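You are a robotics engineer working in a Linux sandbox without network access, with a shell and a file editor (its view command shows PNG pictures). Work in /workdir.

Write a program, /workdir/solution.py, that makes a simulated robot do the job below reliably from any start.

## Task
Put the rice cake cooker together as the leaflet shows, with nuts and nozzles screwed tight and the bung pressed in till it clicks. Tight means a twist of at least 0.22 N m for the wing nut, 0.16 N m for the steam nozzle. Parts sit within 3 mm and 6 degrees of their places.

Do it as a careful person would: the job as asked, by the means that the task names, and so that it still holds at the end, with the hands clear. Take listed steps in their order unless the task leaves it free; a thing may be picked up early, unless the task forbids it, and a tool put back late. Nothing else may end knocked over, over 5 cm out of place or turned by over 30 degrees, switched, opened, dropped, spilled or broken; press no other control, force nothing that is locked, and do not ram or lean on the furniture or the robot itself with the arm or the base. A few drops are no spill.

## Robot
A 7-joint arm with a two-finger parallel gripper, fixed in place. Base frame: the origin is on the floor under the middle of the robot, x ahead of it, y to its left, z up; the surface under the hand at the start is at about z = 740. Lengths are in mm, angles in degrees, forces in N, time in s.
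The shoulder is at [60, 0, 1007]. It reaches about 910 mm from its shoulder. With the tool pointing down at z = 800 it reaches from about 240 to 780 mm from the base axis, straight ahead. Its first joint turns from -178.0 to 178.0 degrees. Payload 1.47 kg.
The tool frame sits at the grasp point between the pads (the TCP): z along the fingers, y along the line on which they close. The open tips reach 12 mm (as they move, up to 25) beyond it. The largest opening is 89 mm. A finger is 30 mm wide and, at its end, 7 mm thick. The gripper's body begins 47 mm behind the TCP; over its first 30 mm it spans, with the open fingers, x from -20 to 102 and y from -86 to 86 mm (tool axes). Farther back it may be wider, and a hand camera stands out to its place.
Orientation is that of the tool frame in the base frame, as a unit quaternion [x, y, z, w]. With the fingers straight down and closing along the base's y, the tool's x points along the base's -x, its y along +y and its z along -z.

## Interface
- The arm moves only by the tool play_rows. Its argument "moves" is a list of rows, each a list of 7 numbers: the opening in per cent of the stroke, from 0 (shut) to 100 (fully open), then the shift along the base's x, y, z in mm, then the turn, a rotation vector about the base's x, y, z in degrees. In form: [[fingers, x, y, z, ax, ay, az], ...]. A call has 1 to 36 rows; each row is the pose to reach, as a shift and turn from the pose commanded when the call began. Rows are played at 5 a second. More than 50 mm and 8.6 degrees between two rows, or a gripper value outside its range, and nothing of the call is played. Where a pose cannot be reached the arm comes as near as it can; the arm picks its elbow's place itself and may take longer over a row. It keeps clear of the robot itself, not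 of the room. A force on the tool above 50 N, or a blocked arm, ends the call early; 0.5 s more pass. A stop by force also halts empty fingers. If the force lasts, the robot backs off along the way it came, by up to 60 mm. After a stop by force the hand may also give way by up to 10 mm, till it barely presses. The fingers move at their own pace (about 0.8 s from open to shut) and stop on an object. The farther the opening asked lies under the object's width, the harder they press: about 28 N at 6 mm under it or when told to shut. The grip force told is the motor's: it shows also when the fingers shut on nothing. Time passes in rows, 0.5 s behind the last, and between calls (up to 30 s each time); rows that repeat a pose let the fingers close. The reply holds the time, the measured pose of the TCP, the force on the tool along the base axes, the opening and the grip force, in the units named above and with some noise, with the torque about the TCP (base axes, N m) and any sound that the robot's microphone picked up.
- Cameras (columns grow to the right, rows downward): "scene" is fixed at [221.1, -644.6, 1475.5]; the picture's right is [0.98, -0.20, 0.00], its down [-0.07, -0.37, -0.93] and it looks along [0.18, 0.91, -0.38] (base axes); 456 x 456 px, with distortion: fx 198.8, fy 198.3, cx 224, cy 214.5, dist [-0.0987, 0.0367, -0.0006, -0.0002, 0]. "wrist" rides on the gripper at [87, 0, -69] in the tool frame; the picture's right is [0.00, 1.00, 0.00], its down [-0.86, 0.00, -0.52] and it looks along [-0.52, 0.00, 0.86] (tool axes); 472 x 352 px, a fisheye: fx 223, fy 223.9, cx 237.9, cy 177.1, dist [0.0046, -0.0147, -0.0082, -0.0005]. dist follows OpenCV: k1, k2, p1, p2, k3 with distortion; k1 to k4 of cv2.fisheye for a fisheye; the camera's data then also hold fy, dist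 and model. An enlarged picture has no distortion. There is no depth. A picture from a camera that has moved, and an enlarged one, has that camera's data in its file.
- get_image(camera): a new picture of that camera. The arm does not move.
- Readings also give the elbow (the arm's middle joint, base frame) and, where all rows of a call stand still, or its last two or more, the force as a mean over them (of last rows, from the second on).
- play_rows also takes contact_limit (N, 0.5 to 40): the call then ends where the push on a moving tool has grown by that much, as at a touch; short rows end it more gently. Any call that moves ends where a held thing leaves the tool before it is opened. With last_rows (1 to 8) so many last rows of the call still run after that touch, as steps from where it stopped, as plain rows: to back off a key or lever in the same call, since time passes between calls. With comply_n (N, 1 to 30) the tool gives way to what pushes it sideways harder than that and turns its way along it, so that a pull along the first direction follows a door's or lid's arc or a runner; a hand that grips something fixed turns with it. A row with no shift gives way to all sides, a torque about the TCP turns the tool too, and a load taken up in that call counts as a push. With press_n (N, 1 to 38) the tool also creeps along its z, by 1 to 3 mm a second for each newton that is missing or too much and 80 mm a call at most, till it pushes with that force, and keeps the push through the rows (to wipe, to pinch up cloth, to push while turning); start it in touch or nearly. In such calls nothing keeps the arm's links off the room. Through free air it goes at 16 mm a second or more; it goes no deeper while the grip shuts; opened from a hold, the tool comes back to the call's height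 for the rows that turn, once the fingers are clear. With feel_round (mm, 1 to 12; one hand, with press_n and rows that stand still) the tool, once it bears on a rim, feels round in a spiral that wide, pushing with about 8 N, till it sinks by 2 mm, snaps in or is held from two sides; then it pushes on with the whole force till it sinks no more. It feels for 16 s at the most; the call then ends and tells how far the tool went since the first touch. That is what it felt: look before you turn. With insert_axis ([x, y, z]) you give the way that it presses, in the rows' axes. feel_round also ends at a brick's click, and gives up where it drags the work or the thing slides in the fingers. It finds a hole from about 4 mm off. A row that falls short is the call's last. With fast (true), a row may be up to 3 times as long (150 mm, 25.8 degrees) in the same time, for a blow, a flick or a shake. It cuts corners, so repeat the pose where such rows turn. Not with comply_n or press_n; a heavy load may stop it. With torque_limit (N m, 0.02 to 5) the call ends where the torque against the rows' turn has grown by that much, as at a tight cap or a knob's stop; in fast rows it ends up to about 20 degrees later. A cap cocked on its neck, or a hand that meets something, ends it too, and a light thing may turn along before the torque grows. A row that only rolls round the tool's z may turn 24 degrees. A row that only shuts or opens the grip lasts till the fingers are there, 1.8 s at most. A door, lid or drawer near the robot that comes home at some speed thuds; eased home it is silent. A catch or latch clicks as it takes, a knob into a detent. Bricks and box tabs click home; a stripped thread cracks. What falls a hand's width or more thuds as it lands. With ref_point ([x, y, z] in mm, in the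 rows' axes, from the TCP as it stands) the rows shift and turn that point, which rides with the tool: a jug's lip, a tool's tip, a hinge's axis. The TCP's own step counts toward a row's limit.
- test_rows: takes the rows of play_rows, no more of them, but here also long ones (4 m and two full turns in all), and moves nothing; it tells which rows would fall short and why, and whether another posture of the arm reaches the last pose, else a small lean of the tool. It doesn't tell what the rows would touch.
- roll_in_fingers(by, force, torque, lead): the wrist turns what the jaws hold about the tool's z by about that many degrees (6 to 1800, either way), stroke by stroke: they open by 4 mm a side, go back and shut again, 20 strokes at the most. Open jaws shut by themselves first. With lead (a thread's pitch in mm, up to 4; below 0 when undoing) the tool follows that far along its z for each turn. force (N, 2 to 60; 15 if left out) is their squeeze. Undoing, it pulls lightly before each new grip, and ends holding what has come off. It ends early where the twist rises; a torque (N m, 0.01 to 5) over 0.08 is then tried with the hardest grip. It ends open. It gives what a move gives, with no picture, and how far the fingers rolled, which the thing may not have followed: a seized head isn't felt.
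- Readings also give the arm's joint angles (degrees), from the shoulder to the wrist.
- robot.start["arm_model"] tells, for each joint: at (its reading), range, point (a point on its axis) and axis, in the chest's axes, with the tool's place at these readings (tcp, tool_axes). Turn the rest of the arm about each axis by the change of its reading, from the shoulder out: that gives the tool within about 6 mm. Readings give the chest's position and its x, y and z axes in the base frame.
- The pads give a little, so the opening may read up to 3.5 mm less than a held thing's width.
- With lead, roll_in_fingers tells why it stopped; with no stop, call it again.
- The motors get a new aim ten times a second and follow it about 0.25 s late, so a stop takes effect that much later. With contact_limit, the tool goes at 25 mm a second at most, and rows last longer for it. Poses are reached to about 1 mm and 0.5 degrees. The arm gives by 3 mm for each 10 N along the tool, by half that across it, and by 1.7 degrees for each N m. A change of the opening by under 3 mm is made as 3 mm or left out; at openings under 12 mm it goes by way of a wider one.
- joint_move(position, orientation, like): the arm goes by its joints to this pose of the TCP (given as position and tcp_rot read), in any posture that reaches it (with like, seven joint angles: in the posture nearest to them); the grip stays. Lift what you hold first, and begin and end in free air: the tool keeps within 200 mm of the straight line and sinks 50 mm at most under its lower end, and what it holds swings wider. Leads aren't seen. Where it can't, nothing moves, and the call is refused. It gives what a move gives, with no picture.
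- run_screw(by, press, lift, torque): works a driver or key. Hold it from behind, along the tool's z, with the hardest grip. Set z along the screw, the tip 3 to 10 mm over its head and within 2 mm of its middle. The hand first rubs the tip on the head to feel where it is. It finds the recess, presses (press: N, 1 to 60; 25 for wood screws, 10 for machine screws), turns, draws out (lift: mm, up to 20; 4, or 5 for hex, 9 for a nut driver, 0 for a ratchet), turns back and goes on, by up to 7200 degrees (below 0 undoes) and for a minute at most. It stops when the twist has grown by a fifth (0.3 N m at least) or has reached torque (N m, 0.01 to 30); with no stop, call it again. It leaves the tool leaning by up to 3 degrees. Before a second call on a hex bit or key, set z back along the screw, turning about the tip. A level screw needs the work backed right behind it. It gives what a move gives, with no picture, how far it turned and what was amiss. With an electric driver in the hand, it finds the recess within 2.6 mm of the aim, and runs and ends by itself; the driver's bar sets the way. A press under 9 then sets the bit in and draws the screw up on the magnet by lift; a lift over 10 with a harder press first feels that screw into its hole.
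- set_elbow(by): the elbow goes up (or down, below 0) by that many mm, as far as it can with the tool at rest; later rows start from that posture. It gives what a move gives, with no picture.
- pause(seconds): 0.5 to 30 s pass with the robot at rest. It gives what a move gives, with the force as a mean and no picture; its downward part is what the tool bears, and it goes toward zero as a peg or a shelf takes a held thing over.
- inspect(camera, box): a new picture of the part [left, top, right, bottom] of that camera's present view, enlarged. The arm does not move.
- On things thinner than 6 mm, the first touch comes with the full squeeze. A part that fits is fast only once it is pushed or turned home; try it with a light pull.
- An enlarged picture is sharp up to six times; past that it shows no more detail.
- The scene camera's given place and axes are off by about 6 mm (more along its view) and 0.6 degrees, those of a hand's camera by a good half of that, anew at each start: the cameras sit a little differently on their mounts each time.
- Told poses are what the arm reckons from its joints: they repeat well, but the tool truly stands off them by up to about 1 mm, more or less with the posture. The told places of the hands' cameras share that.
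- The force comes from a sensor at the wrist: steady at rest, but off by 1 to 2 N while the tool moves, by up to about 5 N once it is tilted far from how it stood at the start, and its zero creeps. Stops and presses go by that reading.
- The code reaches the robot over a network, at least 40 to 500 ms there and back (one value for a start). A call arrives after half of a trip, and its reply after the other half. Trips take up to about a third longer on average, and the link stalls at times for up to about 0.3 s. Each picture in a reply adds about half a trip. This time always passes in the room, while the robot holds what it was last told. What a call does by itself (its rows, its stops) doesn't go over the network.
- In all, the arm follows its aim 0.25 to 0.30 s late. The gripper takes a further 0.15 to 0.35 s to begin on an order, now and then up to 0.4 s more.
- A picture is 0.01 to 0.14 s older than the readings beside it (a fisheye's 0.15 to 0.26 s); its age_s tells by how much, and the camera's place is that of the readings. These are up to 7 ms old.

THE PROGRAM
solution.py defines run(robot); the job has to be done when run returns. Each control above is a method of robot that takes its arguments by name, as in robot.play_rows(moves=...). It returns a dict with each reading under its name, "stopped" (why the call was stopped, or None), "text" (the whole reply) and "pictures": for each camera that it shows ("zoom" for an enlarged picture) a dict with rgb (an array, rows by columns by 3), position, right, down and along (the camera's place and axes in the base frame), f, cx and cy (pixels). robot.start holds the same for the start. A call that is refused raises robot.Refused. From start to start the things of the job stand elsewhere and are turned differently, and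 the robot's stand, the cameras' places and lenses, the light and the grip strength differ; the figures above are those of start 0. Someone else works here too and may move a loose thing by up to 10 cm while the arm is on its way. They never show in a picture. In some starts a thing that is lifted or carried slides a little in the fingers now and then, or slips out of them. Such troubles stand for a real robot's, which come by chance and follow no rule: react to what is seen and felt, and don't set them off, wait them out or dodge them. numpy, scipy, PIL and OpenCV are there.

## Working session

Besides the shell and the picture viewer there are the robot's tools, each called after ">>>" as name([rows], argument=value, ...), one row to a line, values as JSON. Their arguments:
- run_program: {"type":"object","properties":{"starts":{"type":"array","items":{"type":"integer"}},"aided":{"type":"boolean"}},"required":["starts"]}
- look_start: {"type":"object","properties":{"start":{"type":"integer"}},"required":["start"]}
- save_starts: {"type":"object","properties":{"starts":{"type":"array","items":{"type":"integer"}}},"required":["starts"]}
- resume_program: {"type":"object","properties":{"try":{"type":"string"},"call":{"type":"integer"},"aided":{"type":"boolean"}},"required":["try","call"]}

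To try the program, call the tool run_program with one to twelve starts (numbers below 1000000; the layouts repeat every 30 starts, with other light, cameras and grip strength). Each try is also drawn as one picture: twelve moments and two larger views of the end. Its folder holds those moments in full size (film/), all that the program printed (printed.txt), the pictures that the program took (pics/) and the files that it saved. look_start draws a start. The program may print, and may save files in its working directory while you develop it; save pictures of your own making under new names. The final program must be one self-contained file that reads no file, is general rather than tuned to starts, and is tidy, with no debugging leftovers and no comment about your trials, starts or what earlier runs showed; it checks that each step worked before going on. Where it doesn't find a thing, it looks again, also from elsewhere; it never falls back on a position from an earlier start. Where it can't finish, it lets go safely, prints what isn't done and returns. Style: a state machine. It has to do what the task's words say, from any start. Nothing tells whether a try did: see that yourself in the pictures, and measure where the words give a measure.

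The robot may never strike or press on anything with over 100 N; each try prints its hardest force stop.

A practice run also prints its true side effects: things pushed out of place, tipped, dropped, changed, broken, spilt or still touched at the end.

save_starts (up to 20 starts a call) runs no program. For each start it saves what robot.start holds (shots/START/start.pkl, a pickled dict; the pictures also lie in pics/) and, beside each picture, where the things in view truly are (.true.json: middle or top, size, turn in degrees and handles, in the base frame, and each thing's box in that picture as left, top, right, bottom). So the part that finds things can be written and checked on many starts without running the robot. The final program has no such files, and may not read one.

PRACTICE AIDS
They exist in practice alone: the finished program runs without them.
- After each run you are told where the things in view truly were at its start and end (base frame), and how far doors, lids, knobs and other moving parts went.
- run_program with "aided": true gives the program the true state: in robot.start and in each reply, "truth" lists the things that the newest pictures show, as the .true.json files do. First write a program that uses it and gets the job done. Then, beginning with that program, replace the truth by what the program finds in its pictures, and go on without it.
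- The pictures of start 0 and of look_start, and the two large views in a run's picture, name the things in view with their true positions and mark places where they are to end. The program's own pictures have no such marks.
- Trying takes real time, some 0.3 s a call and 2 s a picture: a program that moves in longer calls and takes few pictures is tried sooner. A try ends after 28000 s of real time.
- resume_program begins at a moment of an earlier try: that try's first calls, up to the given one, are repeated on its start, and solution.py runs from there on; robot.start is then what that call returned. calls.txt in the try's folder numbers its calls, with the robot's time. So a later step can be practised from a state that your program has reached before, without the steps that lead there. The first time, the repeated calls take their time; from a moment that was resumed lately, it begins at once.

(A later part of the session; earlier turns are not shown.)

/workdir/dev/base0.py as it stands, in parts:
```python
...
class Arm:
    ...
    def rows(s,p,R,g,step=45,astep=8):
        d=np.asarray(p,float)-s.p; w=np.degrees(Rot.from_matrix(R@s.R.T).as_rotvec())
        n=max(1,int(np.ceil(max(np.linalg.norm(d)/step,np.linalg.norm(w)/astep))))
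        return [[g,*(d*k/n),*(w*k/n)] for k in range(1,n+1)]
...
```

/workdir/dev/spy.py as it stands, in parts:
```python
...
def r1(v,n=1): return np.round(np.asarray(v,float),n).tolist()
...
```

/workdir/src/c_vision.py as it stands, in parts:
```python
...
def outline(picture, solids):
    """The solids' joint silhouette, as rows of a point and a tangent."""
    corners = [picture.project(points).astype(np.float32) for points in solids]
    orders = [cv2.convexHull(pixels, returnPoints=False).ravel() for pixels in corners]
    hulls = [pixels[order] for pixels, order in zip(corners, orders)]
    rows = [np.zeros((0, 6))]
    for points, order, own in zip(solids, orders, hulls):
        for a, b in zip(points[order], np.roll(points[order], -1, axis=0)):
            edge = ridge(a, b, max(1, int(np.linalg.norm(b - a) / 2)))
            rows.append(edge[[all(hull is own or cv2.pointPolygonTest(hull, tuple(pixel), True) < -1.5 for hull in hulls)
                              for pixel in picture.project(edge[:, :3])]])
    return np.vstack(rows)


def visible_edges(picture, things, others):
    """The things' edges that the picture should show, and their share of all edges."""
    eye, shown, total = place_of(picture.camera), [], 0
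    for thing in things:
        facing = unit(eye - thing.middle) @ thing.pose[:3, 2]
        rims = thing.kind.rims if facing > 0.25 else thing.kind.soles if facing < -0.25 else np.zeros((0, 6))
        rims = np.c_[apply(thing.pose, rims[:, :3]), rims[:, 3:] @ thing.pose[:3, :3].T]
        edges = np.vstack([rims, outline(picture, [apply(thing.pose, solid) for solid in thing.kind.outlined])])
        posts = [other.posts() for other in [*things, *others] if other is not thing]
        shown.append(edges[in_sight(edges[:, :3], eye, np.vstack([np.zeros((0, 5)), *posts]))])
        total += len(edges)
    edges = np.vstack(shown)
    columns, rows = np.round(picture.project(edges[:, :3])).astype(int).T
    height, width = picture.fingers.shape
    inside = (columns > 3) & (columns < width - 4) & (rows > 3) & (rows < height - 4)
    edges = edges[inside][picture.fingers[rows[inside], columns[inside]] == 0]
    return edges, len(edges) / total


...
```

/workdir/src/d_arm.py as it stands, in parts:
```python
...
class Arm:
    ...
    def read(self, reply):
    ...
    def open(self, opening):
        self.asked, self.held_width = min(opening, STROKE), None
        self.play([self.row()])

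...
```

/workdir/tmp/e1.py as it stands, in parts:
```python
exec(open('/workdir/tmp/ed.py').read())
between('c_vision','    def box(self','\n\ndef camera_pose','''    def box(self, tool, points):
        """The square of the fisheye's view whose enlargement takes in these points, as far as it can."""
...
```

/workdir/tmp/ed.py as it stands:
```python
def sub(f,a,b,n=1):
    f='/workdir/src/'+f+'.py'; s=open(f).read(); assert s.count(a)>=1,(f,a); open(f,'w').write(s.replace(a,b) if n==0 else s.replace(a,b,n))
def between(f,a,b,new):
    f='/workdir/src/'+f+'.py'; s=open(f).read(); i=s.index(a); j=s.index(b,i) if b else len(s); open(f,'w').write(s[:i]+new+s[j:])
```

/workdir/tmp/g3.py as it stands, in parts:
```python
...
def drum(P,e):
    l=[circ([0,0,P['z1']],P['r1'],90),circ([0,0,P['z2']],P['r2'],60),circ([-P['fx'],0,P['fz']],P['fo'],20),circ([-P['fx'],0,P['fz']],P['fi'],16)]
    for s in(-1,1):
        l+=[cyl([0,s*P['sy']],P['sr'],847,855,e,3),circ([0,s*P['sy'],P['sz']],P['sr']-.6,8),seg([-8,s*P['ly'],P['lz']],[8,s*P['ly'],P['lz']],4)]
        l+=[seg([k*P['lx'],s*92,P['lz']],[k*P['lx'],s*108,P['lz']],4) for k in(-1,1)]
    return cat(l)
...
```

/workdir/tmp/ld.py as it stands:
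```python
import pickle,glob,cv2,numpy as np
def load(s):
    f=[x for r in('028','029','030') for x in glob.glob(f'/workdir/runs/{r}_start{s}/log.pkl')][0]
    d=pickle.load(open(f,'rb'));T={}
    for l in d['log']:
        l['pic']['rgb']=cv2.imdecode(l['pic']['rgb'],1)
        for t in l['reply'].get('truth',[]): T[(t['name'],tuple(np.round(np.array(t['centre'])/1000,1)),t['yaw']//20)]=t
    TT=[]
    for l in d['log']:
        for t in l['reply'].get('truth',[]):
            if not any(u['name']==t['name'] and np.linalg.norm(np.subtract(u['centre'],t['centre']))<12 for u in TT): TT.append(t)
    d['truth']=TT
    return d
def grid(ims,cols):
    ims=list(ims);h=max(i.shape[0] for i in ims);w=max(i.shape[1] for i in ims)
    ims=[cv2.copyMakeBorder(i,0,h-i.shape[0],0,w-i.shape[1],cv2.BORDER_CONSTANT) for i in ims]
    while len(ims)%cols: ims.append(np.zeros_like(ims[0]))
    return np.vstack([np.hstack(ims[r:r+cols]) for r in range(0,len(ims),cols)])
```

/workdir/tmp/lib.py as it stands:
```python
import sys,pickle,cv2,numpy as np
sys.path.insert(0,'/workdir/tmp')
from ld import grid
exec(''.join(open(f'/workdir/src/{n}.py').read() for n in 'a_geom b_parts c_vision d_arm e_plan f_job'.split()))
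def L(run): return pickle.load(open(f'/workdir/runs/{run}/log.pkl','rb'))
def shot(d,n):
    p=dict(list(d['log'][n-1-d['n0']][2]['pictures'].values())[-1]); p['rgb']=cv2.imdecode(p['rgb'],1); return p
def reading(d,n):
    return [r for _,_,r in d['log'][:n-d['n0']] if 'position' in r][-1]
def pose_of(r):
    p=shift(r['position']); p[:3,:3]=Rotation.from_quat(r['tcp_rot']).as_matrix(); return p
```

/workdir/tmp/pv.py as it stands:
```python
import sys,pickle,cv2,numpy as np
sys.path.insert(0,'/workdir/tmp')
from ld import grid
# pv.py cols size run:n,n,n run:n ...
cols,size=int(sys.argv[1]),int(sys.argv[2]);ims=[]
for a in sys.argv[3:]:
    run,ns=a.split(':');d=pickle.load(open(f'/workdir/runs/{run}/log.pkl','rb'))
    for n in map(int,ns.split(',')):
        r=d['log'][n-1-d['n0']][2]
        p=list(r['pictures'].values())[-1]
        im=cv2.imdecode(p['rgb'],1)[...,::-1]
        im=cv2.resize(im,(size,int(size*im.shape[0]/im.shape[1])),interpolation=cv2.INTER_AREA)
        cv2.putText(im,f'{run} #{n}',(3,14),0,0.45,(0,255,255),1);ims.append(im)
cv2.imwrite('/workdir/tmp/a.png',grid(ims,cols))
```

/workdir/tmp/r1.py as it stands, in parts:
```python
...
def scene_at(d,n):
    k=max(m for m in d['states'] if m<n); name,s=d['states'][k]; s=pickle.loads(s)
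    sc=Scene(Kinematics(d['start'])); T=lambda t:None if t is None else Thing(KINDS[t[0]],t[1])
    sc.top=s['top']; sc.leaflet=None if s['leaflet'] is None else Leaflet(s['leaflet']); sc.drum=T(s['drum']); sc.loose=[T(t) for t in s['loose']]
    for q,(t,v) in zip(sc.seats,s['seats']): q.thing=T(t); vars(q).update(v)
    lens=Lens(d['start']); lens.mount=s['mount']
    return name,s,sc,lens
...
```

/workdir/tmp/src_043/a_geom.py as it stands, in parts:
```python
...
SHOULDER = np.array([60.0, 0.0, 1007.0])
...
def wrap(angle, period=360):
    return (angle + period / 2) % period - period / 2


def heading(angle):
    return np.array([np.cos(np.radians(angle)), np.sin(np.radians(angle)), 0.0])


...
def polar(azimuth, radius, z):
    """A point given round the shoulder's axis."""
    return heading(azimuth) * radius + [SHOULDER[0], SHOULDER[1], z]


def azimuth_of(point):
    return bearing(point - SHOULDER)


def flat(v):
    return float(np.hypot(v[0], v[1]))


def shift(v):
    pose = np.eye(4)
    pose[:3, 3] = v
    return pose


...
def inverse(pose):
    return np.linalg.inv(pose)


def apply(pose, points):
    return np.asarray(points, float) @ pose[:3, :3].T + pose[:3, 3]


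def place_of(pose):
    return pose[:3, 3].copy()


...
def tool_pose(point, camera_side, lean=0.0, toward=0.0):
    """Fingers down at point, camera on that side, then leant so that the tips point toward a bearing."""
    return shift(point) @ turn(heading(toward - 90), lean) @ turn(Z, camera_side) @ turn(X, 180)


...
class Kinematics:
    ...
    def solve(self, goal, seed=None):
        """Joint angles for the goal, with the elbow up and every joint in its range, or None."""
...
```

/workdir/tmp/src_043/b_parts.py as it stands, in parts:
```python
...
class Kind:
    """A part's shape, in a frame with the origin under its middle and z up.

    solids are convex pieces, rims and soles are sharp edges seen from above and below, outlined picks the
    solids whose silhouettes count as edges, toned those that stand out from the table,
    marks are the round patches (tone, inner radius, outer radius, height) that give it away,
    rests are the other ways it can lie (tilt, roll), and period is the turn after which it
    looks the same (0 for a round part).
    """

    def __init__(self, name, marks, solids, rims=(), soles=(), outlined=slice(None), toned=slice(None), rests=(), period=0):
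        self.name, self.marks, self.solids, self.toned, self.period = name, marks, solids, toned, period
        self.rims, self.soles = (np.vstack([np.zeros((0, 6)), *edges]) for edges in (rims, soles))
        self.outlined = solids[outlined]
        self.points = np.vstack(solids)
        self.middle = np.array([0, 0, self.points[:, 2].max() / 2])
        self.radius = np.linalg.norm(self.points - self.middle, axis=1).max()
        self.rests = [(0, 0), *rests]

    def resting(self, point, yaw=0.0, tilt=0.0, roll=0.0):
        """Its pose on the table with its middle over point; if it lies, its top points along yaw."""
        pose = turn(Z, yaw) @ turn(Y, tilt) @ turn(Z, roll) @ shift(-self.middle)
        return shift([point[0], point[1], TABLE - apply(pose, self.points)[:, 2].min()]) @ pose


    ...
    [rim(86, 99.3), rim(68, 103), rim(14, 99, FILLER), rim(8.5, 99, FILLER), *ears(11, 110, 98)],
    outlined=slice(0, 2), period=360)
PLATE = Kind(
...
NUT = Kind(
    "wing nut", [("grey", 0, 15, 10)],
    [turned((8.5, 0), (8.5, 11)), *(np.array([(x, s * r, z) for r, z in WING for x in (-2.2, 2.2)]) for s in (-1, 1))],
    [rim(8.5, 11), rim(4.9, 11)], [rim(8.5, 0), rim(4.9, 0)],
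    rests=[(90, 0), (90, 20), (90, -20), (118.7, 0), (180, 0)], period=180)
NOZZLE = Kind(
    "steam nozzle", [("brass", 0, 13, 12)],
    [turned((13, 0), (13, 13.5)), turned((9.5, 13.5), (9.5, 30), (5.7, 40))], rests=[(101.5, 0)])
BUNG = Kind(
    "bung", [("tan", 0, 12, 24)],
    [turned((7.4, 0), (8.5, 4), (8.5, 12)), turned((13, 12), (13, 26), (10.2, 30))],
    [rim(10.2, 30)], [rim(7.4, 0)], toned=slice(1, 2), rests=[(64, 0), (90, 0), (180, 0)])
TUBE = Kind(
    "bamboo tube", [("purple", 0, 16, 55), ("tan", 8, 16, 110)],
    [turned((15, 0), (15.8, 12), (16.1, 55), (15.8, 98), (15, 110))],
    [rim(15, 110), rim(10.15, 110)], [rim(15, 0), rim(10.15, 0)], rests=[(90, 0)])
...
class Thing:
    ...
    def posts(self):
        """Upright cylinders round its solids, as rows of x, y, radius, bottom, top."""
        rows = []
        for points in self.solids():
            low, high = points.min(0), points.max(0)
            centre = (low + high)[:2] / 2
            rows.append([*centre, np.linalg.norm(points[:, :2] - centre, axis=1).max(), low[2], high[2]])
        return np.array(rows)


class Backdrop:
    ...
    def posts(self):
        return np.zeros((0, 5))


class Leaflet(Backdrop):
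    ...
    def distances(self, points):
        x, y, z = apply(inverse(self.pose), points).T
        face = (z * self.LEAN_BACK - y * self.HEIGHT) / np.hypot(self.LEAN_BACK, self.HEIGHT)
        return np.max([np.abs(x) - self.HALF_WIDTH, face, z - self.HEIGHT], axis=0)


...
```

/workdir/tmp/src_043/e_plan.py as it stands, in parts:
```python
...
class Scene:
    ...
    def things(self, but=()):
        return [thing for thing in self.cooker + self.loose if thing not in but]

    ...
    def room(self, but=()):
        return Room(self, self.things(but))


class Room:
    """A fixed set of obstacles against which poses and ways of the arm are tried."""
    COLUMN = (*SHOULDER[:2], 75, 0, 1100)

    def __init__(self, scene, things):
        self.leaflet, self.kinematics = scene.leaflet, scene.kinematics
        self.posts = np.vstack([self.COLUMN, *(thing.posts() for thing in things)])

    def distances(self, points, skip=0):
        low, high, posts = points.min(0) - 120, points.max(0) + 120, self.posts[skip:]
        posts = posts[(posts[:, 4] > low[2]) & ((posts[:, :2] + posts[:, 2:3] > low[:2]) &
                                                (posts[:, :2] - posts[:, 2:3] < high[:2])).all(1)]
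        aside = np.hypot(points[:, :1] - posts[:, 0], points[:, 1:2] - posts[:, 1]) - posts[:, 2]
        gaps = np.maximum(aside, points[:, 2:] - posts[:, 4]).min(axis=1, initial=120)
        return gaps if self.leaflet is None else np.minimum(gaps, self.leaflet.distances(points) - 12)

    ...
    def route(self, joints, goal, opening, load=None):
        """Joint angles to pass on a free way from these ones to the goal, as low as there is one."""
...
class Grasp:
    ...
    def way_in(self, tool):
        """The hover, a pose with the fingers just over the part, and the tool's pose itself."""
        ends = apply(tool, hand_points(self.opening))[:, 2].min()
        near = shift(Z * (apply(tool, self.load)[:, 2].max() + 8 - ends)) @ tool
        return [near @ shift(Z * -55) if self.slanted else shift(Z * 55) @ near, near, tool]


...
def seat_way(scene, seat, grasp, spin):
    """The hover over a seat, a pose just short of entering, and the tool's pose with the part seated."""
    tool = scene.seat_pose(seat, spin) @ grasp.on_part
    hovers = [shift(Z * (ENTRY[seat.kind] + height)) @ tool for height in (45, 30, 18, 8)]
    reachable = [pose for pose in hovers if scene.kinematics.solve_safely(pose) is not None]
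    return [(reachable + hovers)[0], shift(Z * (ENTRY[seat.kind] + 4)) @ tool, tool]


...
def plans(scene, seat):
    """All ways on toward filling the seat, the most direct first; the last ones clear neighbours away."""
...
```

>>> run_program(starts=[60,61,62,63,64,65,67,68,69,70,71,72], aided=true)

```text
start 60: the program ran to its end; ended at 396 s after 238 calls; force stops 0; side effects: none; picture: runs/046_start60/film.png
truly, at the start (base frame, mm): cooker drum middle [530.0, 440.0, 800.0], turned -41.0 degrees; splash plate middle [775.0, 261.0, 786.0], turned 54.0 degrees; sealing ring middle [655.0, 77.0, 744.0], turned 140.0 degrees; cooker lid middle [397.0, 722.0, 755.0], turned -58.0 degrees; bamboo tube middle [135.0, 515.0, 795.0], turned -98.0 degrees; bamboo tube middle [260.0, 526.0, 795.0], turned -170.0 degrees; bamboo tube middle [98.0, 600.0, 795.0], turned -29.0 degrees; wing nut middle [292.0, 427.0, 748.0], turned -16.0 degrees; wing nut middle [570.0, 175.0, 748.0], turned 125.0 degrees; steam nozzle middle [453.0, 283.0, 751.0], turned -125.0 degrees; steam nozzle middle [390.0, 335.0, 751.0], turned 158.0 degrees; steam nozzle middle [339.0, 382.0, 751.0], turned -58.0 degrees; filler bung middle [605.0, 266.0, 755.0], turned 169.0 degrees
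truly, at the end (base frame, mm): cooker drum middle [499.0, 409.0, 800.0], turned -43.0 degrees; sealing ring middle [502.0, 407.0, 844.0], turned 174.0 degrees; cooker lid middle [500.0, 407.0, 863.0], turned -42.0 degrees; bamboo tube middle [135.0, 515.0, 795.0], turned -98.0 degrees; bamboo tube middle [260.0, 526.0, 795.0], turned -170.0 degrees; bamboo tube middle [98.0, 600.0, 795.0], turned -29.0 degrees; wing nut middle [292.0, 427.0, 748.0], turned -16.0 degrees; wing nut middle [467.0, 302.0, 751.0], turned 126.0 degrees; steam nozzle middle [692.0, 135.0, 760.0], turned -168.0 degrees; steam nozzle middle [229.0, 633.0, 751.0], turned -131.0 degrees; steam nozzle middle [472.0, 234.0, 760.0], turned -151.0 degrees; filler bung middle [605.0, 266.0, 755.0], turned 169.0 degrees
raceback (most recent call last):
  File "solution.py", line 2058, in run
    job.run(getattr(job,state))
    ~~~~~~~^^^^^^^^^^^^^^^^^^^^
  File "solution.py", line 1430, in run
    state = state()
  File "solution.py", line 2031, in g
    STATES[SPY.n]=(name,pickle.dumps(dump(self)))
                                     ~~~~^^^^^^
  File "solution.py", line 2010, in dump
    seat=None if job.seat is None else sc.seats.index(job.seat),held=job.held is not None,
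                                       ~~~~~~~~~~~~~~^^^^^^^^^^
ValueError: <<run_path>.Seat object at 0x7f207a704640> is not in list

start 61: the program ran to its end; ended at 162 s after 91 calls; force stops 0; side effects: none; picture: runs/046_start61/film.png
truly, at the start (base frame, mm): cooker drum middle [507.0, 46.0, 800.0], turned -95.0 degrees; splash plate middle [595.0, -190.0, 786.0], turned -93.0 degrees; sealing ring middle [400.0, -257.0, 744.0], turned 17.0 degrees; cooker lid middle [589.0, 364.0, 755.0], turned -95.0 degrees; bamboo tube middle [319.0, 434.0, 795.0], turned 19.0 degrees; bamboo tube middle [410.0, 418.0, 795.0], turned -5.0 degrees; bamboo tube middle [329.0, 354.0, 795.0], turned 97.0 degrees; wing nut middle [421.0, 234.0, 748.0], turned -140.0 degrees; wing nut middle [337.0, 48.0, 748.0], turned -11.0 degrees; steam nozzle middle [349.0, 139.0, 751.0], turned 160.0 degrees; steam nozzle middle [291.0, 122.0, 751.0], turned 116.0 degrees; steam nozzle middle [317.0, -66.0, 751.0], turned 40.0 degrees; filler bung middle [541.0, -343.0, 755.0], turned -85.0 degrees
truly, at the end (base frame, mm): cooker drum middle [507.0, 46.0, 800.0], turned -95.0 degrees; splash plate middle [509.0, 44.0, 791.0], turned -68.0 degrees; sealing ring middle [513.0, -26.0, 817.0], turned 38.0 degrees; cooker lid middle [589.0, 364.0, 755.0], turned -95.0 degrees; bamboo tube middle [319.0, 434.0, 795.0], turned 19.0 degrees; bamboo tube middle [410.0, 418.0, 795.0], turned -5.0 degrees; bamboo tube middle [329.0, 354.0, 795.0], turned 97.0 degrees; wing nut middle [421.0, 234.0, 748.0], turned -140.0 degrees; wing nut middle [337.0, 48.0, 748.0], turned -11.0 degrees; steam nozzle middle [349.0, 139.0, 751.0], turned 160.0 degrees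; steam nozzle middle [291.0, 122.0, 751.0], turned 116.0 degrees; steam nozzle middle [317.0, -66.0, 751.0], turned 40.0 degrees; filler bung middle [541.0, -343.0, 755.0], turned -85.0 degrees

start 62: the program ran to its end; ended at 454 s after 282 calls; force stops 0; side effects: none; picture: runs/046_start62/film.png
truly, at the start (base frame, mm): cooker drum middle [345.0, 490.0, 800.0], turned -45.0 degrees; splash plate middle [585.0, 391.0, 786.0], turned 48.0 degrees; sealing ring middle [430.0, 255.0, 744.0], turned 43.0 degrees; cooker lid middle [287.0, 792.0, 755.0], turned -33.0 degrees; bamboo tube middle [-17.0, 715.0, 795.0], turned 25.0 degrees; bamboo tube middle [149.0, 625.0, 795.0], turned 151.0 degrees; bamboo tube middle [76.0, 673.0, 795.0], turned -30.0 degrees; wing nut middle [100.0, 508.0, 748.0], turned -151.0 degrees; wing nut middle [612.0, 188.0, 748.0], turned -151.0 degrees; steam nozzle middle [283.0, 314.0, 751.0], turned -99.0 degrees; steam nozzle middle [84.0, 583.0, 751.0], turned -39.0 degrees; steam nozzle middle [158.0, 463.0, 751.0], turned -94.0 degrees; filler bung middle [720.0, 275.0, 755.0], turned -79.0 degrees
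truly, at the end (base frame, mm): cooker drum middle [346.0, 425.0, 800.0], turned -40.0 degrees; splash plate middle [348.0, 423.0, 791.0], turned 76.0 degrees; sealing ring middle [350.0, 424.0, 844.0], turned 74.0 degrees; cooker lid middle [357.0, 445.0, 870.0], turned -41.0 degrees; bamboo tube middle [-17.0, 715.0, 795.0], turned 25.0 degrees; bamboo tube middle [149.0, 625.0, 795.0], turned 151.0 degrees; bamboo tube middle [76.0, 673.0, 795.0], turned -30.0 degrees; wing nut middle [100.0, 508.0, 748.0], turned -151.0 degrees; wing nut middle [612.0, 188.0, 748.0], turned -151.0 degrees; steam nozzle middle [280.0, 314.0, 751.0], turned -150.0 degrees; steam nozzle middle [84.0, 583.0, 751.0], turned -39.0 degrees; steam nozzle middle [158.0, 463.0, 751.0], turned -94.0 degrees; filler bung middle [720.0, 275.0, 755.0], turned -79.0 degrees
Trouble in carry: the part slipped out of the fingers

start 63: the program ran to its end; ended at 227 s after 139 calls; force stops 0; side effects: none; picture: runs/046_start63/film.png
truly, at the start (base frame, mm): cooker drum middle [461.0, 392.0, 800.0], turned -47.0 degrees; splash plate middle [671.0, 296.0, 786.0], turned -49.0 degrees; sealing ring middle [566.0, 148.0, 744.0], turned -45.0 degrees; cooker lid middle [324.0, 653.0, 755.0], turned -108.0 degrees; bamboo tube middle [109.0, 523.0, 795.0], turned -153.0 degrees; bamboo tube middle [175.0, 394.0, 795.0], turned -147.0 degrees; bamboo tube middle [229.0, 498.0, 795.0], turned 1.0 degrees; wing nut middle [263.0, 422.0, 748.0], turned 32.0 degrees; wing nut middle [399.0, 203.0, 751.0], turned -10.0 degrees; steam nozzle middle [340.0, 259.0, 751.0], turned 159.0 degrees; steam nozzle middle [301.0, 330.0, 751.0], turned -117.0 degrees; steam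 nozzle middle [483.0, 67.0, 751.0], turned 21.0 degrees; filler bung middle [702.0, 94.0, 755.0], turned -54.0 degrees
truly, at the end (base frame, mm): cooker drum middle [461.0, 392.0, 800.0], turned -47.0 degrees; sealing ring middle [462.0, 390.0, 844.0], turned -17.0 degrees; cooker lid middle [463.0, 389.0, 863.0], turned -47.0 degrees; bamboo tube middle [109.0, 523.0, 795.0], turned -153.0 degrees; bamboo tube middle [175.0, 394.0, 795.0], turned -147.0 degrees; bamboo tube middle [229.0, 498.0, 795.0], turned 1.0 degrees; wing nut middle [263.0, 422.0, 748.0], turned 32.0 degrees; wing nut middle [476.0, 298.0, 751.0], turned -35.0 degrees; steam nozzle middle [340.0, 259.0, 751.0], turned 159.0 degrees; steam nozzle middle [301.0, 330.0, 751.0], turned -117.0 degrees; steam nozzle middle [483.0, 67.0, 751.0], turned 21.0 degrees; filler bung middle [702.0, 94.0, 755.0], turned -54.0 degrees
raceback (most recent call last):
  File "solution.py", line 2058, in run
    job.run(getattr(job,state))
    ~~~~~~~^^^^^^^^^^^^^^^^^^^^
  File "solution.py", line 1430, in run
    state = state()
  File "solution.py", line 2031, in g
    STATES[SPY.n]=(name,pickle.dumps(dump(self)))
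                                     ~~~~^^^^^^
  File "solution.py", line 2010, in dump
    seat=None if job.seat is None else sc.seats.index(job.seat),held=job.held is not None,
                                       ~~~~~~~~~~~~~~^^^^^^^^^^
ValueError: <<run_path>.Seat object at 0x7fa682e48640> is not in list

start 64: the program ran to its end; ended at 144 s after 86 calls; force stops 0; side effects: none; picture: runs/046_start64/film.png
truly, at the start (base frame, mm): cooker drum middle [470.0, 123.0, 800.0], turned -179.0 degrees; splash plate middle [550.0, -78.0, 786.0], turned -92.0 degrees; sealing ring middle [348.0, -211.0, 744.0], turned -162.0 degrees; cooker lid middle [530.0, 502.0, 755.0], turned 143.0 degrees; bamboo tube middle [425.0, 279.0, 795.0], turned 65.0 degrees; bamboo tube middle [299.0, 456.0, 795.0], turned -99.0 degrees; bamboo tube middle [288.0, 523.0, 795.0], turned 119.0 degrees; wing nut middle [349.0, -50.0, 748.0], turned -114.0 degrees; wing nut middle [292.0, -6.0, 748.0], turned -28.0 degrees; steam nozzle middle [267.0, 323.0, 751.0], turned 160.0 degrees; steam nozzle middle [336.0, 369.0, 751.0], turned 30.0 degrees; steam nozzle middle [506.0, 296.0, 751.0], turned -44.0 degrees; filler bung middle [495.0, -240.0, 755.0], turned -137.0 degrees
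truly, at the end (base frame, mm): cooker drum middle [470.0, 123.0, 800.0], turned -179.0 degrees; splash plate middle [467.0, 123.0, 791.0], turned -65.0 degrees; sealing ring middle [482.0, 49.0, 814.0], turned -102.0 degrees; cooker lid middle [530.0, 502.0, 755.0], turned 143.0 degrees; bamboo tube middle [425.0, 279.0, 795.0], turned 65.0 degrees; bamboo tube middle [299.0, 456.0, 795.0], turned -99.0 degrees; bamboo tube middle [288.0, 523.0, 795.0], turned 119.0 degrees; wing nut middle [349.0, -50.0, 748.0], turned -114.0 degrees; wing nut middle [292.0, -6.0, 748.0], turned -28.0 degrees; steam nozzle middle [267.0, 323.0, 751.0], turned 160.0 degrees; steam nozzle middle [336.0, 369.0, 751.0], turned 30.0 degrees; steam nozzle middle [506.0, 296.0, 751.0], turned -44.0 degrees; filler bung middle [495.0, -240.0, 755.0], turned -137.0 degrees

start 65: the program ran to its end; ended at 132 s after 83 calls; force stops 0; side effects: none; picture: runs/046_start65/film.png
truly, at the start (base frame, mm): cooker drum middle [332.0, 412.0, 800.0], turned -45.0 degrees; splash plate middle [567.0, 323.0, 786.0], turned -38.0 degrees; sealing ring middle [444.0, 162.0, 744.0], turned -34.0 degrees; cooker lid middle [227.0, 692.0, 755.0], turned -28.0 degrees; bamboo tube middle [411.0, 566.0, 795.0], turned -137.0 degrees; bamboo tube middle [134.0, 372.0, 795.0], turned 56.0 degrees; bamboo tube middle [88.0, 536.0, 795.0], turned 168.0 degrees; wing nut middle [25.0, 580.0, 748.0], turned -65.0 degrees; wing nut middle [286.0, 219.0, 748.0], turned -13.0 degrees; steam nozzle middle [113.0, 475.0, 751.0], turned -172.0 degrees; steam nozzle middle [204.0, 320.0, 751.0], turned -81.0 degrees; steam nozzle middle [151.0, 516.0, 751.0], turned -167.0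 degrees; filler bung middle [677.0, 181.0, 755.0], turned -92.0 degrees
truly, at the end (base frame, mm): cooker drum middle [332.0, 412.0, 800.0], turned -45.0 degrees; splash plate middle [334.0, 410.0, 791.0], turned -14.0 degrees; sealing ring middle [415.0, 278.0, 789.0], turned -23.0 degrees; cooker lid middle [227.0, 692.0, 755.0], turned -28.0 degrees; bamboo tube middle [411.0, 566.0, 795.0], turned -137.0 degrees; bamboo tube middle [134.0, 372.0, 795.0], turned 56.0 degrees; bamboo tube middle [88.0, 536.0, 795.0], turned 168.0 degrees; wing nut middle [25.0, 580.0, 748.0], turned -65.0 degrees; wing nut middle [286.0, 219.0, 748.0], turned -13.0 degrees; steam nozzle middle [113.0, 475.0, 751.0], turned -172.0 degrees; steam nozzle middle [204.0, 320.0, 751.0], turned -81.0 degrees; steam nozzle middle [151.0, 516.0, 751.0], turned -167.0 degrees; filler bung middle [677.0, 181.0, 755.0], turned -92.0 degrees

start 67: the program ran to its end; ended at 174 s after 112 calls; force stops 0; side effects: none; picture: runs/046_start67/film.png
truly, at the start (base frame, mm): cooker drum middle [340.0, -348.0, 800.0], turned -134.0 degrees; splash plate middle [236.0, -583.0, 786.0], turned -132.0 degrees; sealing ring middle [66.0, -465.0, 744.0], turned -156.0 degrees; cooker lid middle [663.0, -279.0, 755.0], turned 141.0 degrees; bamboo tube middle [532.0, -82.0, 795.0], turned -41.0 degrees; bamboo tube middle [497.0, 15.0, 795.0], turned -76.0 degrees; bamboo tube middle [550.0, -163.0, 795.0], turned 87.0 degrees; wing nut middle [397.0, -156.0, 748.0], turned 148.0 degrees; wing nut middle [319.0, -161.0, 748.0], turned -143.0 degrees; steam nozzle middle [444.0, -477.0, 751.0], turned 156.0 degrees; steam nozzle middle [463.0, -180.0, 751.0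], turned -159.0 degrees; steam nozzle middle [455.0, -105.0, 751.0], turned 70.0 degrees; filler bung middle [215.0, -740.0, 755.0], turned -68.0 degrees
truly, at the end (base frame, mm): cooker drum middle [340.0, -348.0, 800.0], turned -134.0 degrees; splash plate middle [338.0, -351.0, 791.0], turned -111.0 degrees; sealing ring middle [338.0, -350.0, 844.0], turned -119.0 degrees; cooker lid middle [376.0, -357.0, 870.0], turned 57.0 degrees; bamboo tube middle [532.0, -82.0, 795.0], turned -41.0 degrees; bamboo tube middle [497.0, 15.0, 795.0], turned -76.0 degrees; bamboo tube middle [550.0, -163.0, 795.0], turned 87.0 degrees; wing nut middle [397.0, -156.0, 748.0], turned 148.0 degrees; wing nut middle [319.0, -161.0, 748.0], turned -143.0 degrees; steam nozzle middle [444.0, -477.0, 751.0], turned 156.0 degrees; steam nozzle middle [463.0, -180.0, 751.0], turned -159.0 degrees; steam nozzle middle [455.0, -105.0, 751.0], turned 70.0 degrees; filler bung middle [215.0, -740.0, 755.0], turned -68.0 degrees

start 68: the program ran to its end; ended at 243 s after 158 calls; force stops 0; side effects: none; picture: runs/046_start68/film.png
truly, at the start (base frame, mm): cooker drum middle [426.0, 399.0, 800.0], turned -55.0 degrees; splash plate middle [619.0, 277.0, 786.0], turned 135.0 degrees; sealing ring middle [606.0, 24.0, 744.0], turned 28.0 degrees; cooker lid middle [296.0, 692.0, 755.0], turned -147.0 degrees; bamboo tube middle [153.0, 440.0, 795.0], turned 142.0 degrees; bamboo tube middle [24.0, 555.0, 795.0], turned 58.0 degrees; bamboo tube middle [117.0, 601.0, 795.0], turned 122.0 degrees; wing nut middle [42.0, 473.0, 748.0], turned 151.0 degrees; wing nut middle [407.0, 170.0, 751.0], turned 18.0 degrees; steam nozzle middle [285.0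, 286.0, 751.0], turned -78.0 degrees; steam nozzle middle [186.0, 494.0, 751.0], turned 23.0 degrees; steam nozzle middle [187.0, 351.0, 751.0], turned -163.0 degrees; filler bung middle [535.0, 157.0, 755.0], turned -53.0 degrees
truly, at the end (base frame, mm): cooker drum middle [426.0, 399.0, 800.0], turned -55.0 degrees; splash plate middle [426.0, 396.0, 791.0], turned 156.0 degrees; sealing ring middle [427.0, 396.0, 844.0], turned 72.0 degrees; cooker lid middle [418.0, 510.0, 825.0], turned -73.0 degrees; bamboo tube middle [153.0, 440.0, 795.0], turned 142.0 degrees; bamboo tube middle [24.0, 555.0, 795.0], turned 58.0 degrees; bamboo tube middle [117.0, 601.0, 795.0], turned 122.0 degrees; wing nut middle [42.0, 473.0, 748.0], turned 151.0 degrees; wing nut middle [407.0, 170.0, 751.0], turned 18.0 degrees; steam nozzle middle [285.0, 286.0, 751.0], turned -78.0 degrees; steam nozzle middle [186.0, 494.0, 751.0], turned 23.0 degrees; steam nozzle middle [187.0, 351.0, 751.0], turned -163.0 degrees; filler bung middle [535.0, 157.0, 755.0], turned -53.0 degrees
Trouble in pick: the part slipped out of the fingers

start 69: the program ran to its end; ended at 121 s after 59 calls; force stops 0; side effects: none; picture: runs/046_start69/film.png
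truly, at the start (base frame, mm): cooker drum middle [310.0, 464.0, 800.0], turned 137.0 degrees; splash plate middle [566.0, 395.0, 786.0], turned -43.0 degrees; sealing ring middle [455.0, 228.0, 744.0], turned -150.0 degrees; cooker lid middle [173.0, 779.0, 755.0], turned -148.0 degrees; bamboo tube middle [-68.0, 685.0, 795.0], turned 36.0 degrees; bamboo tube middle [26.0, 611.0, 795.0], turned -99.0 degrees; bamboo tube middle [180.0, 567.0, 795.0], turned -138.0 degrees; wing nut middle [120.0, 601.0, 748.0], turned 13.0 degrees; steam nozzle middle [193.0, 351.0, 751.0], turned 80.0 degrees; steam nozzle middle [122.0, 406.0, 751.0], turned 91.0 degrees; filler bung middle [622.0, 173.0, 755.0], turned -96.0 degrees
truly, at the end (base frame, mm): cooker drum middle [310.0, 464.0, 800.0], turned 137.0 degrees; splash plate middle [288.0, 470.0, 811.0], turned -42.0 degrees; sealing ring middle [455.0, 228.0, 744.0], turned -150.0 degrees; cooker lid middle [173.0, 779.0, 755.0], turned -148.0 degrees; bamboo tube middle [-68.0, 685.0, 795.0], turned 36.0 degrees; bamboo tube middle [26.0, 611.0, 795.0], turned -99.0 degrees; bamboo tube middle [180.0, 567.0, 795.0], turned -138.0 degrees; wing nut middle [26.0, 528.0, 748.0], turned -9.0 degrees; wing nut middle [120.0, 601.0, 748.0], turned 13.0 degrees; steam nozzle middle [53.0, 456.0, 751.0], turned 167.0 degrees; steam nozzle middle [193.0, 351.0, 751.0], turned 80.0 degrees; steam nozzle middle [122.0, 406.0, 751.0], turned 91.0 degrees; filler bung middle [622.0, 173.0, 755.0], turned -96.0 degrees

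start 70: the program ran to its end; ended at 256 s after 127 calls; force stops 0; side effects: none; picture: runs/046_start70/film.png
truly, at the start (base frame, mm): cooker drum middle [449.0, 440.0, 800.0], turned -134.0 degrees; splash plate middle [706.0, 323.0, 786.0], turned 67.0 degrees; sealing ring middle [496.0, 133.0, 744.0], turned 129.0 degrees; cooker lid middle [287.0, 715.0, 755.0], turned -22.0 degrees; bamboo tube middle [254.0, 494.0, 795.0], turned -84.0 degrees; bamboo tube middle [82.0, 589.0, 795.0], turned -72.0 degrees; bamboo tube middle [154.0, 592.0, 795.0], turned -129.0 degrees; wing nut middle [120.0, 512.0, 748.0], turned 42.0 degrees; wing nut middle [650.0, 163.0, 748.0], turned 43.0 degrees; steam nozzle middle [205.0, 358.0, 751.0], turned -151.0 degrees; steam nozzle middle [157.0, 442.0, 751.0], turned 98.0 degrees; steam nozzle middle [328.0, 240.0, 751.0], turned -166.0 degrees; filler bung middle [723.0, 110.0, 755.0], turned 67.0 degrees
truly, at the end (base frame, mm): cooker drum middle [449.0, 440.0, 800.0], turned -134.0 degrees; splash plate middle [447.0, 437.0, 791.0], turned 89.0 degrees; sealing ring middle [489.0, 371.0, 813.0], turned -167.0 degrees; cooker lid middle [287.0, 715.0, 755.0], turned -22.0 degrees; bamboo tube middle [254.0, 494.0, 795.0], turned -84.0 degrees; bamboo tube middle [82.0, 589.0, 795.0], turned -72.0 degrees; bamboo tube middle [154.0, 592.0, 795.0], turned -129.0 degrees; wing nut middle [120.0, 512.0, 748.0], turned 42.0 degrees; wing nut middle [650.0, 163.0, 748.0], turned 43.0 degrees; steam nozzle middle [205.0, 358.0, 751.0], turned -151.0 degrees; steam nozzle middle [157.0, 442.0, 751.0], turned 98.0 degrees; steam nozzle middle [328.0, 240.0, 751.0], turned -166.0 degrees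; filler bung middle [723.0, 110.0, 755.0], turned 67.0 degrees
Trouble in pick: the sealing ring is not where it was

start 71: the program ran to its end; ended at 300 s after 161 calls; force stops 0; side effects: none; picture: runs/046_start71/film.png
truly, at the start (base frame, mm): cooker drum middle [451.0, 313.0, 800.0], turned -45.0 degrees; splash plate middle [713.0, 227.0, 786.0], turned 45.0 degrees; sealing ring middle [669.0, -23.0, 744.0], turned -29.0 degrees; cooker lid middle [308.0, 605.0, 755.0], turned -119.0 degrees; bamboo tube middle [148.0, 413.0, 795.0], turned -79.0 degrees; bamboo tube middle [238.0, 323.0, 795.0], turned -136.0 degrees; bamboo tube middle [179.0, 502.0, 795.0], turned -64.0 degrees; wing nut middle [472.0, 94.0, 748.0], turned 130.0 degrees; wing nut middle [570.0, 108.0, 748.0], turned -148.0 degrees; steam nozzle middle [627.0, 385.0, 751.0], turned 63.0 degrees; steam nozzle middle [546.0, 163.0, 751.0], turned -102.0 degrees; steam nozzle middle [277.0, 238.0, 751.0], turned -101.0 degrees; filler bung middle [845.0, 93.0, 755.0], turned -67.0 degrees
truly, at the end (base frame, mm): cooker drum middle [451.0, 313.0, 800.0], turned -45.0 degrees; sealing ring middle [452.0, 311.0, 844.0], turned 11.0 degrees; cooker lid middle [452.0, 312.0, 863.0], turned 135.0 degrees; bamboo tube middle [148.0, 413.0, 795.0], turned -79.0 degrees; bamboo tube middle [238.0, 323.0, 795.0], turned -136.0 degrees; bamboo tube middle [179.0, 502.0, 795.0], turned -64.0 degrees; wing nut middle [333.0, 157.0, 747.0], turned -24.0 degrees; wing nut middle [570.0, 108.0, 748.0], turned -148.0 degrees; steam nozzle middle [627.0, 385.0, 751.0], turned 63.0 degrees; steam nozzle middle [546.0, 163.0, 751.0], turned -102.0 degrees; steam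 nozzle middle [277.0, 238.0, 751.0], turned -101.0 degrees; filler bung middle [845.0, 93.0, 755.0], turned -67.0 degrees
raceback (most recent call last):
  File "solution.py", line 2058, in run
    job.run(getattr(job,state))
    ~~~~~~~^^^^^^^^^^^^^^^^^^^^
  File "solution.py", line 1430, in run
    state = state()
  File "solution.py", line 2031, in g
    STATES[SPY.n]=(name,pickle.dumps(dump(self)))
                                     ~~~~^^^^^^
  File "solution.py", line 2010, in dump
    seat=None if job.seat is None else sc.seats.index(job.seat),held=job.held is not None,
                                       ~~~~~~~~~~~~~~^^^^^^^^^^
ValueError: <<run_path>.Seat object at 0x7fddd6e08640> is not in list

start 72: the program ran to its end; ended at 751 s after 325 calls; force stops 0; side effects: none; picture: runs/046_start72/film.png
truly, at the start (base frame, mm): cooker drum middle [500.0, -73.0, 800.0], turned -88.0 degrees; splash plate middle [603.0, -317.0, 786.0], turned 4.0 degrees; sealing ring middle [393.0, -395.0, 744.0], turned -27.0 degrees; cooker lid middle [518.0, 180.0, 755.0], turned 91.0 degrees; bamboo tube middle [344.0, 203.0, 795.0], turned -28.0 degrees; bamboo tube middle [563.0, 369.0, 795.0], turned 17.0 degrees; bamboo tube middle [405.0, 317.0, 795.0], turned 50.0 degrees; wing nut middle [333.0, 261.0, 748.0], turned -30.0 degrees; wing nut middle [310.0, -193.0, 748.0], turned 96.0 degrees; steam nozzle middle [324.0, 54.0, 751.0], turned 79.0 degrees; steam nozzle middle [358.0, 113.0, 751.0], turned -153.0 degrees; steam nozzle middle [334.0, -57.0, 751.0], turned 18.0 degrees; filler bung middle [671.0, -118.0, 755.0], turned 37.0 degrees
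truly, at the end (base frame, mm): cooker drum middle [497.0, -73.0, 800.0], turned -93.0 degrees; sealing ring middle [496.0, -76.0, 844.0], turned 8.0 degrees; cooker lid middle [496.0, -76.0, 863.0], turned -93.0 degrees; bamboo tube middle [344.0, 203.0, 795.0], turned -28.0 degrees; bamboo tube middle [563.0, 369.0, 795.0], turned 17.0 degrees; bamboo tube middle [405.0, 317.0, 795.0], turned 50.0 degrees; wing nut middle [333.0, 261.0, 748.0], turned -30.0 degrees; wing nut middle [310.0, -193.0, 748.0], turned 96.0 degrees; steam nozzle middle [499.0, -26.0, 891.0], turned -110.0 degrees; steam nozzle middle [496.0, -76.0, 891.0], turned -104.0 degrees; steam nozzle middle [494.0, -126.0, 891.0], turned -123.0 degrees; filler bung middle [599.0, 124.0, 753.0], turned 156.0 degrees
raceback (most recent call last):
  File "solution.py", line 2058, in run
    job.run(getattr(job,state))
    ~~~~~~~^^^^^^^^^^^^^^^^^^^^
  File "solution.py", line 1430, in run
    state = state()
  File "solution.py", line 2031, in g
    STATES[SPY.n]=(name,pickle.dumps(dump(self)))
                                     ~~~~^^^^^^
  File "solution.py", line 2010, in dump
    seat=None if job.seat is None else sc.seats.index(job.seat),held=job.held is not None,
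                                       ~~~~~~~~~~~~~~^^^^^^^^^^
ValueError: <<run_path>.Seat object at 0x7f74030d6750> is not in list
```

```bash
cd /workdir; grep -H -E '^DROP' runs/046_*/log.txt | sed -E 's/runs\/046_start//; s/\/log.txt:DROP//; s/\.0//g'; args=""; for s in 61 62 64 65 67 68 69 70; do n=$(grep -E '^DROP' runs/046_start$s/log.txt | tail -1 | awk '{print $2}'); args="$args 046_start$s:$((n-6)),$((n))"; done; python3 tmp/pv.py 6 260 $args 043_start49:163,169
```

```text
60 238 wing nut from [47, -100, 149] to [([46, -99, 11], 'r109', 0)]
61 91 sealing ring from [44, 5, 190] to [([68, 10, 77], 'r68', 63)]
62 112 lid from [-91, 100, 191] to [([-106, 123, 15], 'r162', 0)]
62 177 lid from [-88, 105, 124] to [([-95, 109, 15], 'r144', 0)]
62 282 lid from [-8, 20, 182] to [([-8, 23, 130], 'r24', 4)]
63 139 wing nut from [14, -105, 198] to [([76, -53, 11], 'r92', 0)]
64 86 sealing ring from [-1, 68, 162] to [([-14, 75, 74], 'r76', 60)]
65 83 sealing ring from [154, -36, 144] to [([150, -36, 49], 'r154', 33)]
67 112 lid from [-22, 32, 214] to [([-22, 33, 130], 'r39', 4)]
68 158 lid from [-83, 46, 186] to [([-98, 58, 85], 'r114', 71)]
69 59 splash plate from [-24, -23, 236] to [([18, 10, 71], 'r20', 68)]
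70 127 sealing ring from [34, 105, 188] to [([18, 77, 73], 'r79', 58)]
71 161 wing nut from [29, -82, 170] to [([22, -194, 7], 'r195', 118)]
72 325 bung from [-89, 45, 196] to [([-205, 92, 13], 'r225', 90)]
```

View /workdir/tmp/a.png

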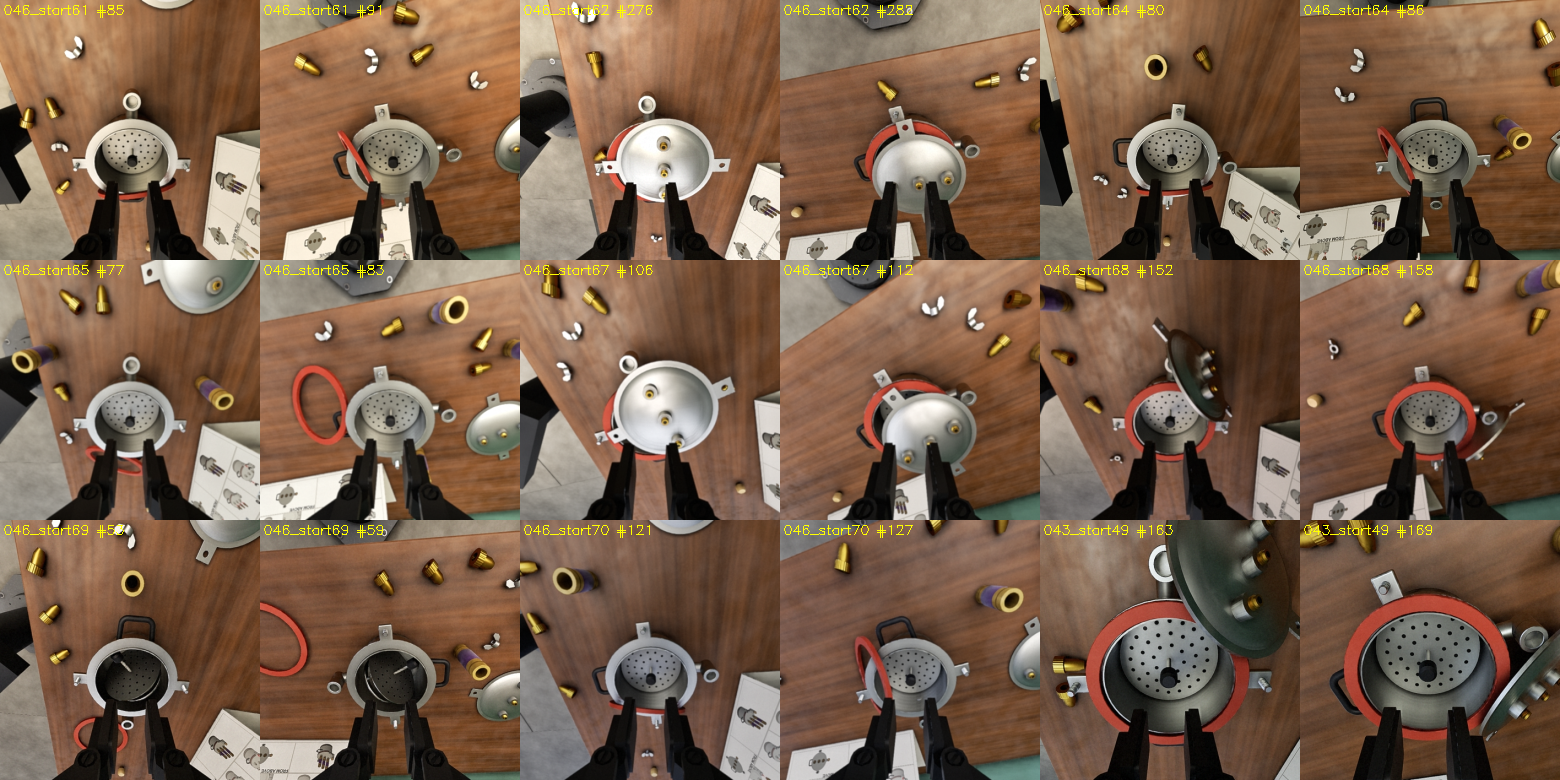

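```bash
cd /workdir
cat > tmp/q1.py <<'E'
__name__='x'
exec(open('/workdir/tmp/r1.py').read())
rng=np.random.default_rng(int(sys.argv[1])); R={}
for run in sys.argv[2:]:
    d=L(run)
    for kind in (NUT,NOZZLE,BUNG,TUBE):
        ns=[n for n,(nm,s) in d['states'].items() if nm=='carry' and pickle.loads(s)['plan'][1]['kind']==kind.name]
        for k in range(int(os.environ.get('N',4)) if (os:=__import__('os')) and ns else 0):
            name,s,sc,lens=scene_at(d,rng.choice(ns)+1); t=sc.things()[s['plan'][0]]; seat=sc.seats[s['seat']]
            while 1:
                r=rng.uniform(80,160); a=rng.uniform(0,360); tilt,roll=kind.rests[rng.integers(len(kind.rests))]
                t.pose=kind.resting(place_of(sc.drum.pose)+heading(a)*r,rng.uniform(0,360),tilt,roll)
                P=apply(t.pose,kind.points); P=np.vstack([P,(P+t.middle)/2]); Q=apply(inverse(sc.drum.pose),P)
                if np.hypot(Q[:,0],Q[:,1]).min()>73 and (Q[:,2].max()<55 or sc.room([t]).distances(P).min()>1) and Room(sc,[o for o in sc.loose if o is not t]).distances(P).min()>1: break
            t0=time.time(); p=next(plans(sc,seat),None); ok=p is not None and p.thing.kind is kind
            others=[o for o in sc.loose if o.kind is kind and o is not t]
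            for o in others: o.kind=Kind('x',o.kind.marks,o.kind.solids,rests=o.kind.rests[1:]); o.kind.radius=99
            p=next(plans(sc,seat),None) if others else p; ok=p is not None
            why=''
            if ok:
                try:
                    g=p.grasp; way=g.way_in(p.thing.pose@g.on_part); j=sc.kinematics.solve(tool_pose(polar(azimuth_of(t.middle),480,1126),azimuth_of(t.middle),31,azimuth_of(t.middle)))
                    j=sc.room().route(j,way[0],g.opening)[-1]
                    sc.room([p.thing]).route(j,shift(Z*80)@p.goal if p.goal is not None else seat_way(sc,seat,g,p.spin)[0],round(g.width),g.load)
                except Trouble as e: ok=False; why=str(e)
            rel=wrap(a-azimuth_of(sc.drum.middle))
            print(run[9:],kind.name[-4:],'r%.0f'%r,'rel%.0f'%rel,'drum%.0f'%wrap(a-sc.drum.yaw),'R%.0f'%flat(t.middle-SHOULDER),'tilt%.0f'%tilt,'OK' if ok else 'FAIL',why,'other' if ok and p.thing is not t else '','%.0fs'%(time.time()-t0),flush=True)
E
cat > tmp/q1.sh <<'E'
cd /workdir
python3 tmp/q1.py 1 043_start30 043_start42 043_start43 043_start45 > tmp/q1a.txt 2>&1 &
python3 tmp/q1.py 2 043_start46 043_start47 043_start66 043_start40 > tmp/q1b.txt 2>&1; wait
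cat tmp/q1a.txt tmp/q1b.txt > tmp/q1.txt
awk '{r=substr($3,2); b=(r+0<105)?"<105":(r+0<130)?"<130":"<160"; n[b]++; k[$2]++; if($8=="OK"){o[b]++; ko[$2]++}; t+=$NF} END{for(b in n) print b,o[b]"/"n[b]; for(b in k) print b,ko[b]"/"k[b]; print "time",t/NR}' tmp/q1.txt; grep -E 'Trace|Error' tmp/q1.txt
E
time bash tmp/q1.sh
```

```text
<160 56/66
<130 23/38
<105 5/24
bung 16/32
nut 25/32
zzle 18/32
tube 25/32
time 1.57812
real	1m51.631s
user	3m21.251s
sys	0m0.913s
```

```bash
cd /workdir; python3 - <<'E'
exec(open('tmp/ed.py').read())
sub('b_parts','''    rests are the other ways it can lie (tilt, roll), and period is the turn after which it
    looks the same (0 for a round part).
    """

    def __init__(self, name, marks, solids, rims=(), soles=(), outlined=slice(None), toned=slice(None), rests=(), period=0):
        self.name, self.marks, self.solids, self.toned, self.period = name, marks, solids, toned, period
''','''    rests are the other ways it can lie (tilt, roll), period is the turn after which it
    looks the same (0 for a round part), and bore is the radius of a hollow in which the fingers may work.
    """

    def __init__(self, name, marks, solids, rims=(), soles=(), outlined=slice(None), toned=slice(None), rests=(), period=0, bore=0):
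        self.name, self.marks, self.solids, self.toned, self.period, self.bore = name, marks, solids, toned, period, bore
''')
sub('b_parts','outlined=slice(0, 2), period=360)','outlined=slice(0, 2), period=360, bore=68)')
sub('b_parts','''as rows of x, y, radius, bottom, top."""''','''as rows of x, y, radius, bottom, top, bore."""''')
sub('b_parts','''            rows.append([*centre, np.linalg.norm(points[:, :2] - centre, axis=1).max(), low[2], high[2]])''','''            radius = np.linalg.norm(points[:, :2] - centre, axis=1).max()
            rows.append([*centre, radius, low[2], high[2], self.kind.bore if 0 < self.kind.bore < radius else -np.inf])''')
sub('b_parts','np.zeros((0, 5))','np.zeros((0, 6))')
sub('c_vision','np.zeros((0, 5))','np.zeros((0, 6))')
sub('e_plan','75, 0, 1100)','75, 0, 1100, -np.inf)')
sub('e_plan','''        aside = np.hypot(points[:, :1] - posts[:, 0], points[:, 1:2] - posts[:, 1]) - posts[:, 2]
        gaps = np.maximum(aside, points[:, 2:] - posts[:, 4]).min(axis=1, initial=120)
''','''        x, y, radius, bottom, top, bore = posts.T
        out, z = np.hypot(points[:, :1] - x, points[:, 1:2] - y), points[:, 2:]
        gaps = np.maximum(np.maximum(out - radius, bore - out), np.maximum(z - top, bottom - 8 - z)).min(axis=1, initial=120)
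''')
E
bash tmp/q1.sh; grep FAIL tmp/q1.txt | awk '{print $2,$3,$4,$5,$6,$7,$9,$10}' | sort -k2.2n | paste - - - | column -t
```

```text
<160 53/66
<130 26/38
<105 7/24
bung 20/32
nut 25/32
zzle 20/32
tube 21/32
time 2.08594bash: column: command not found
```

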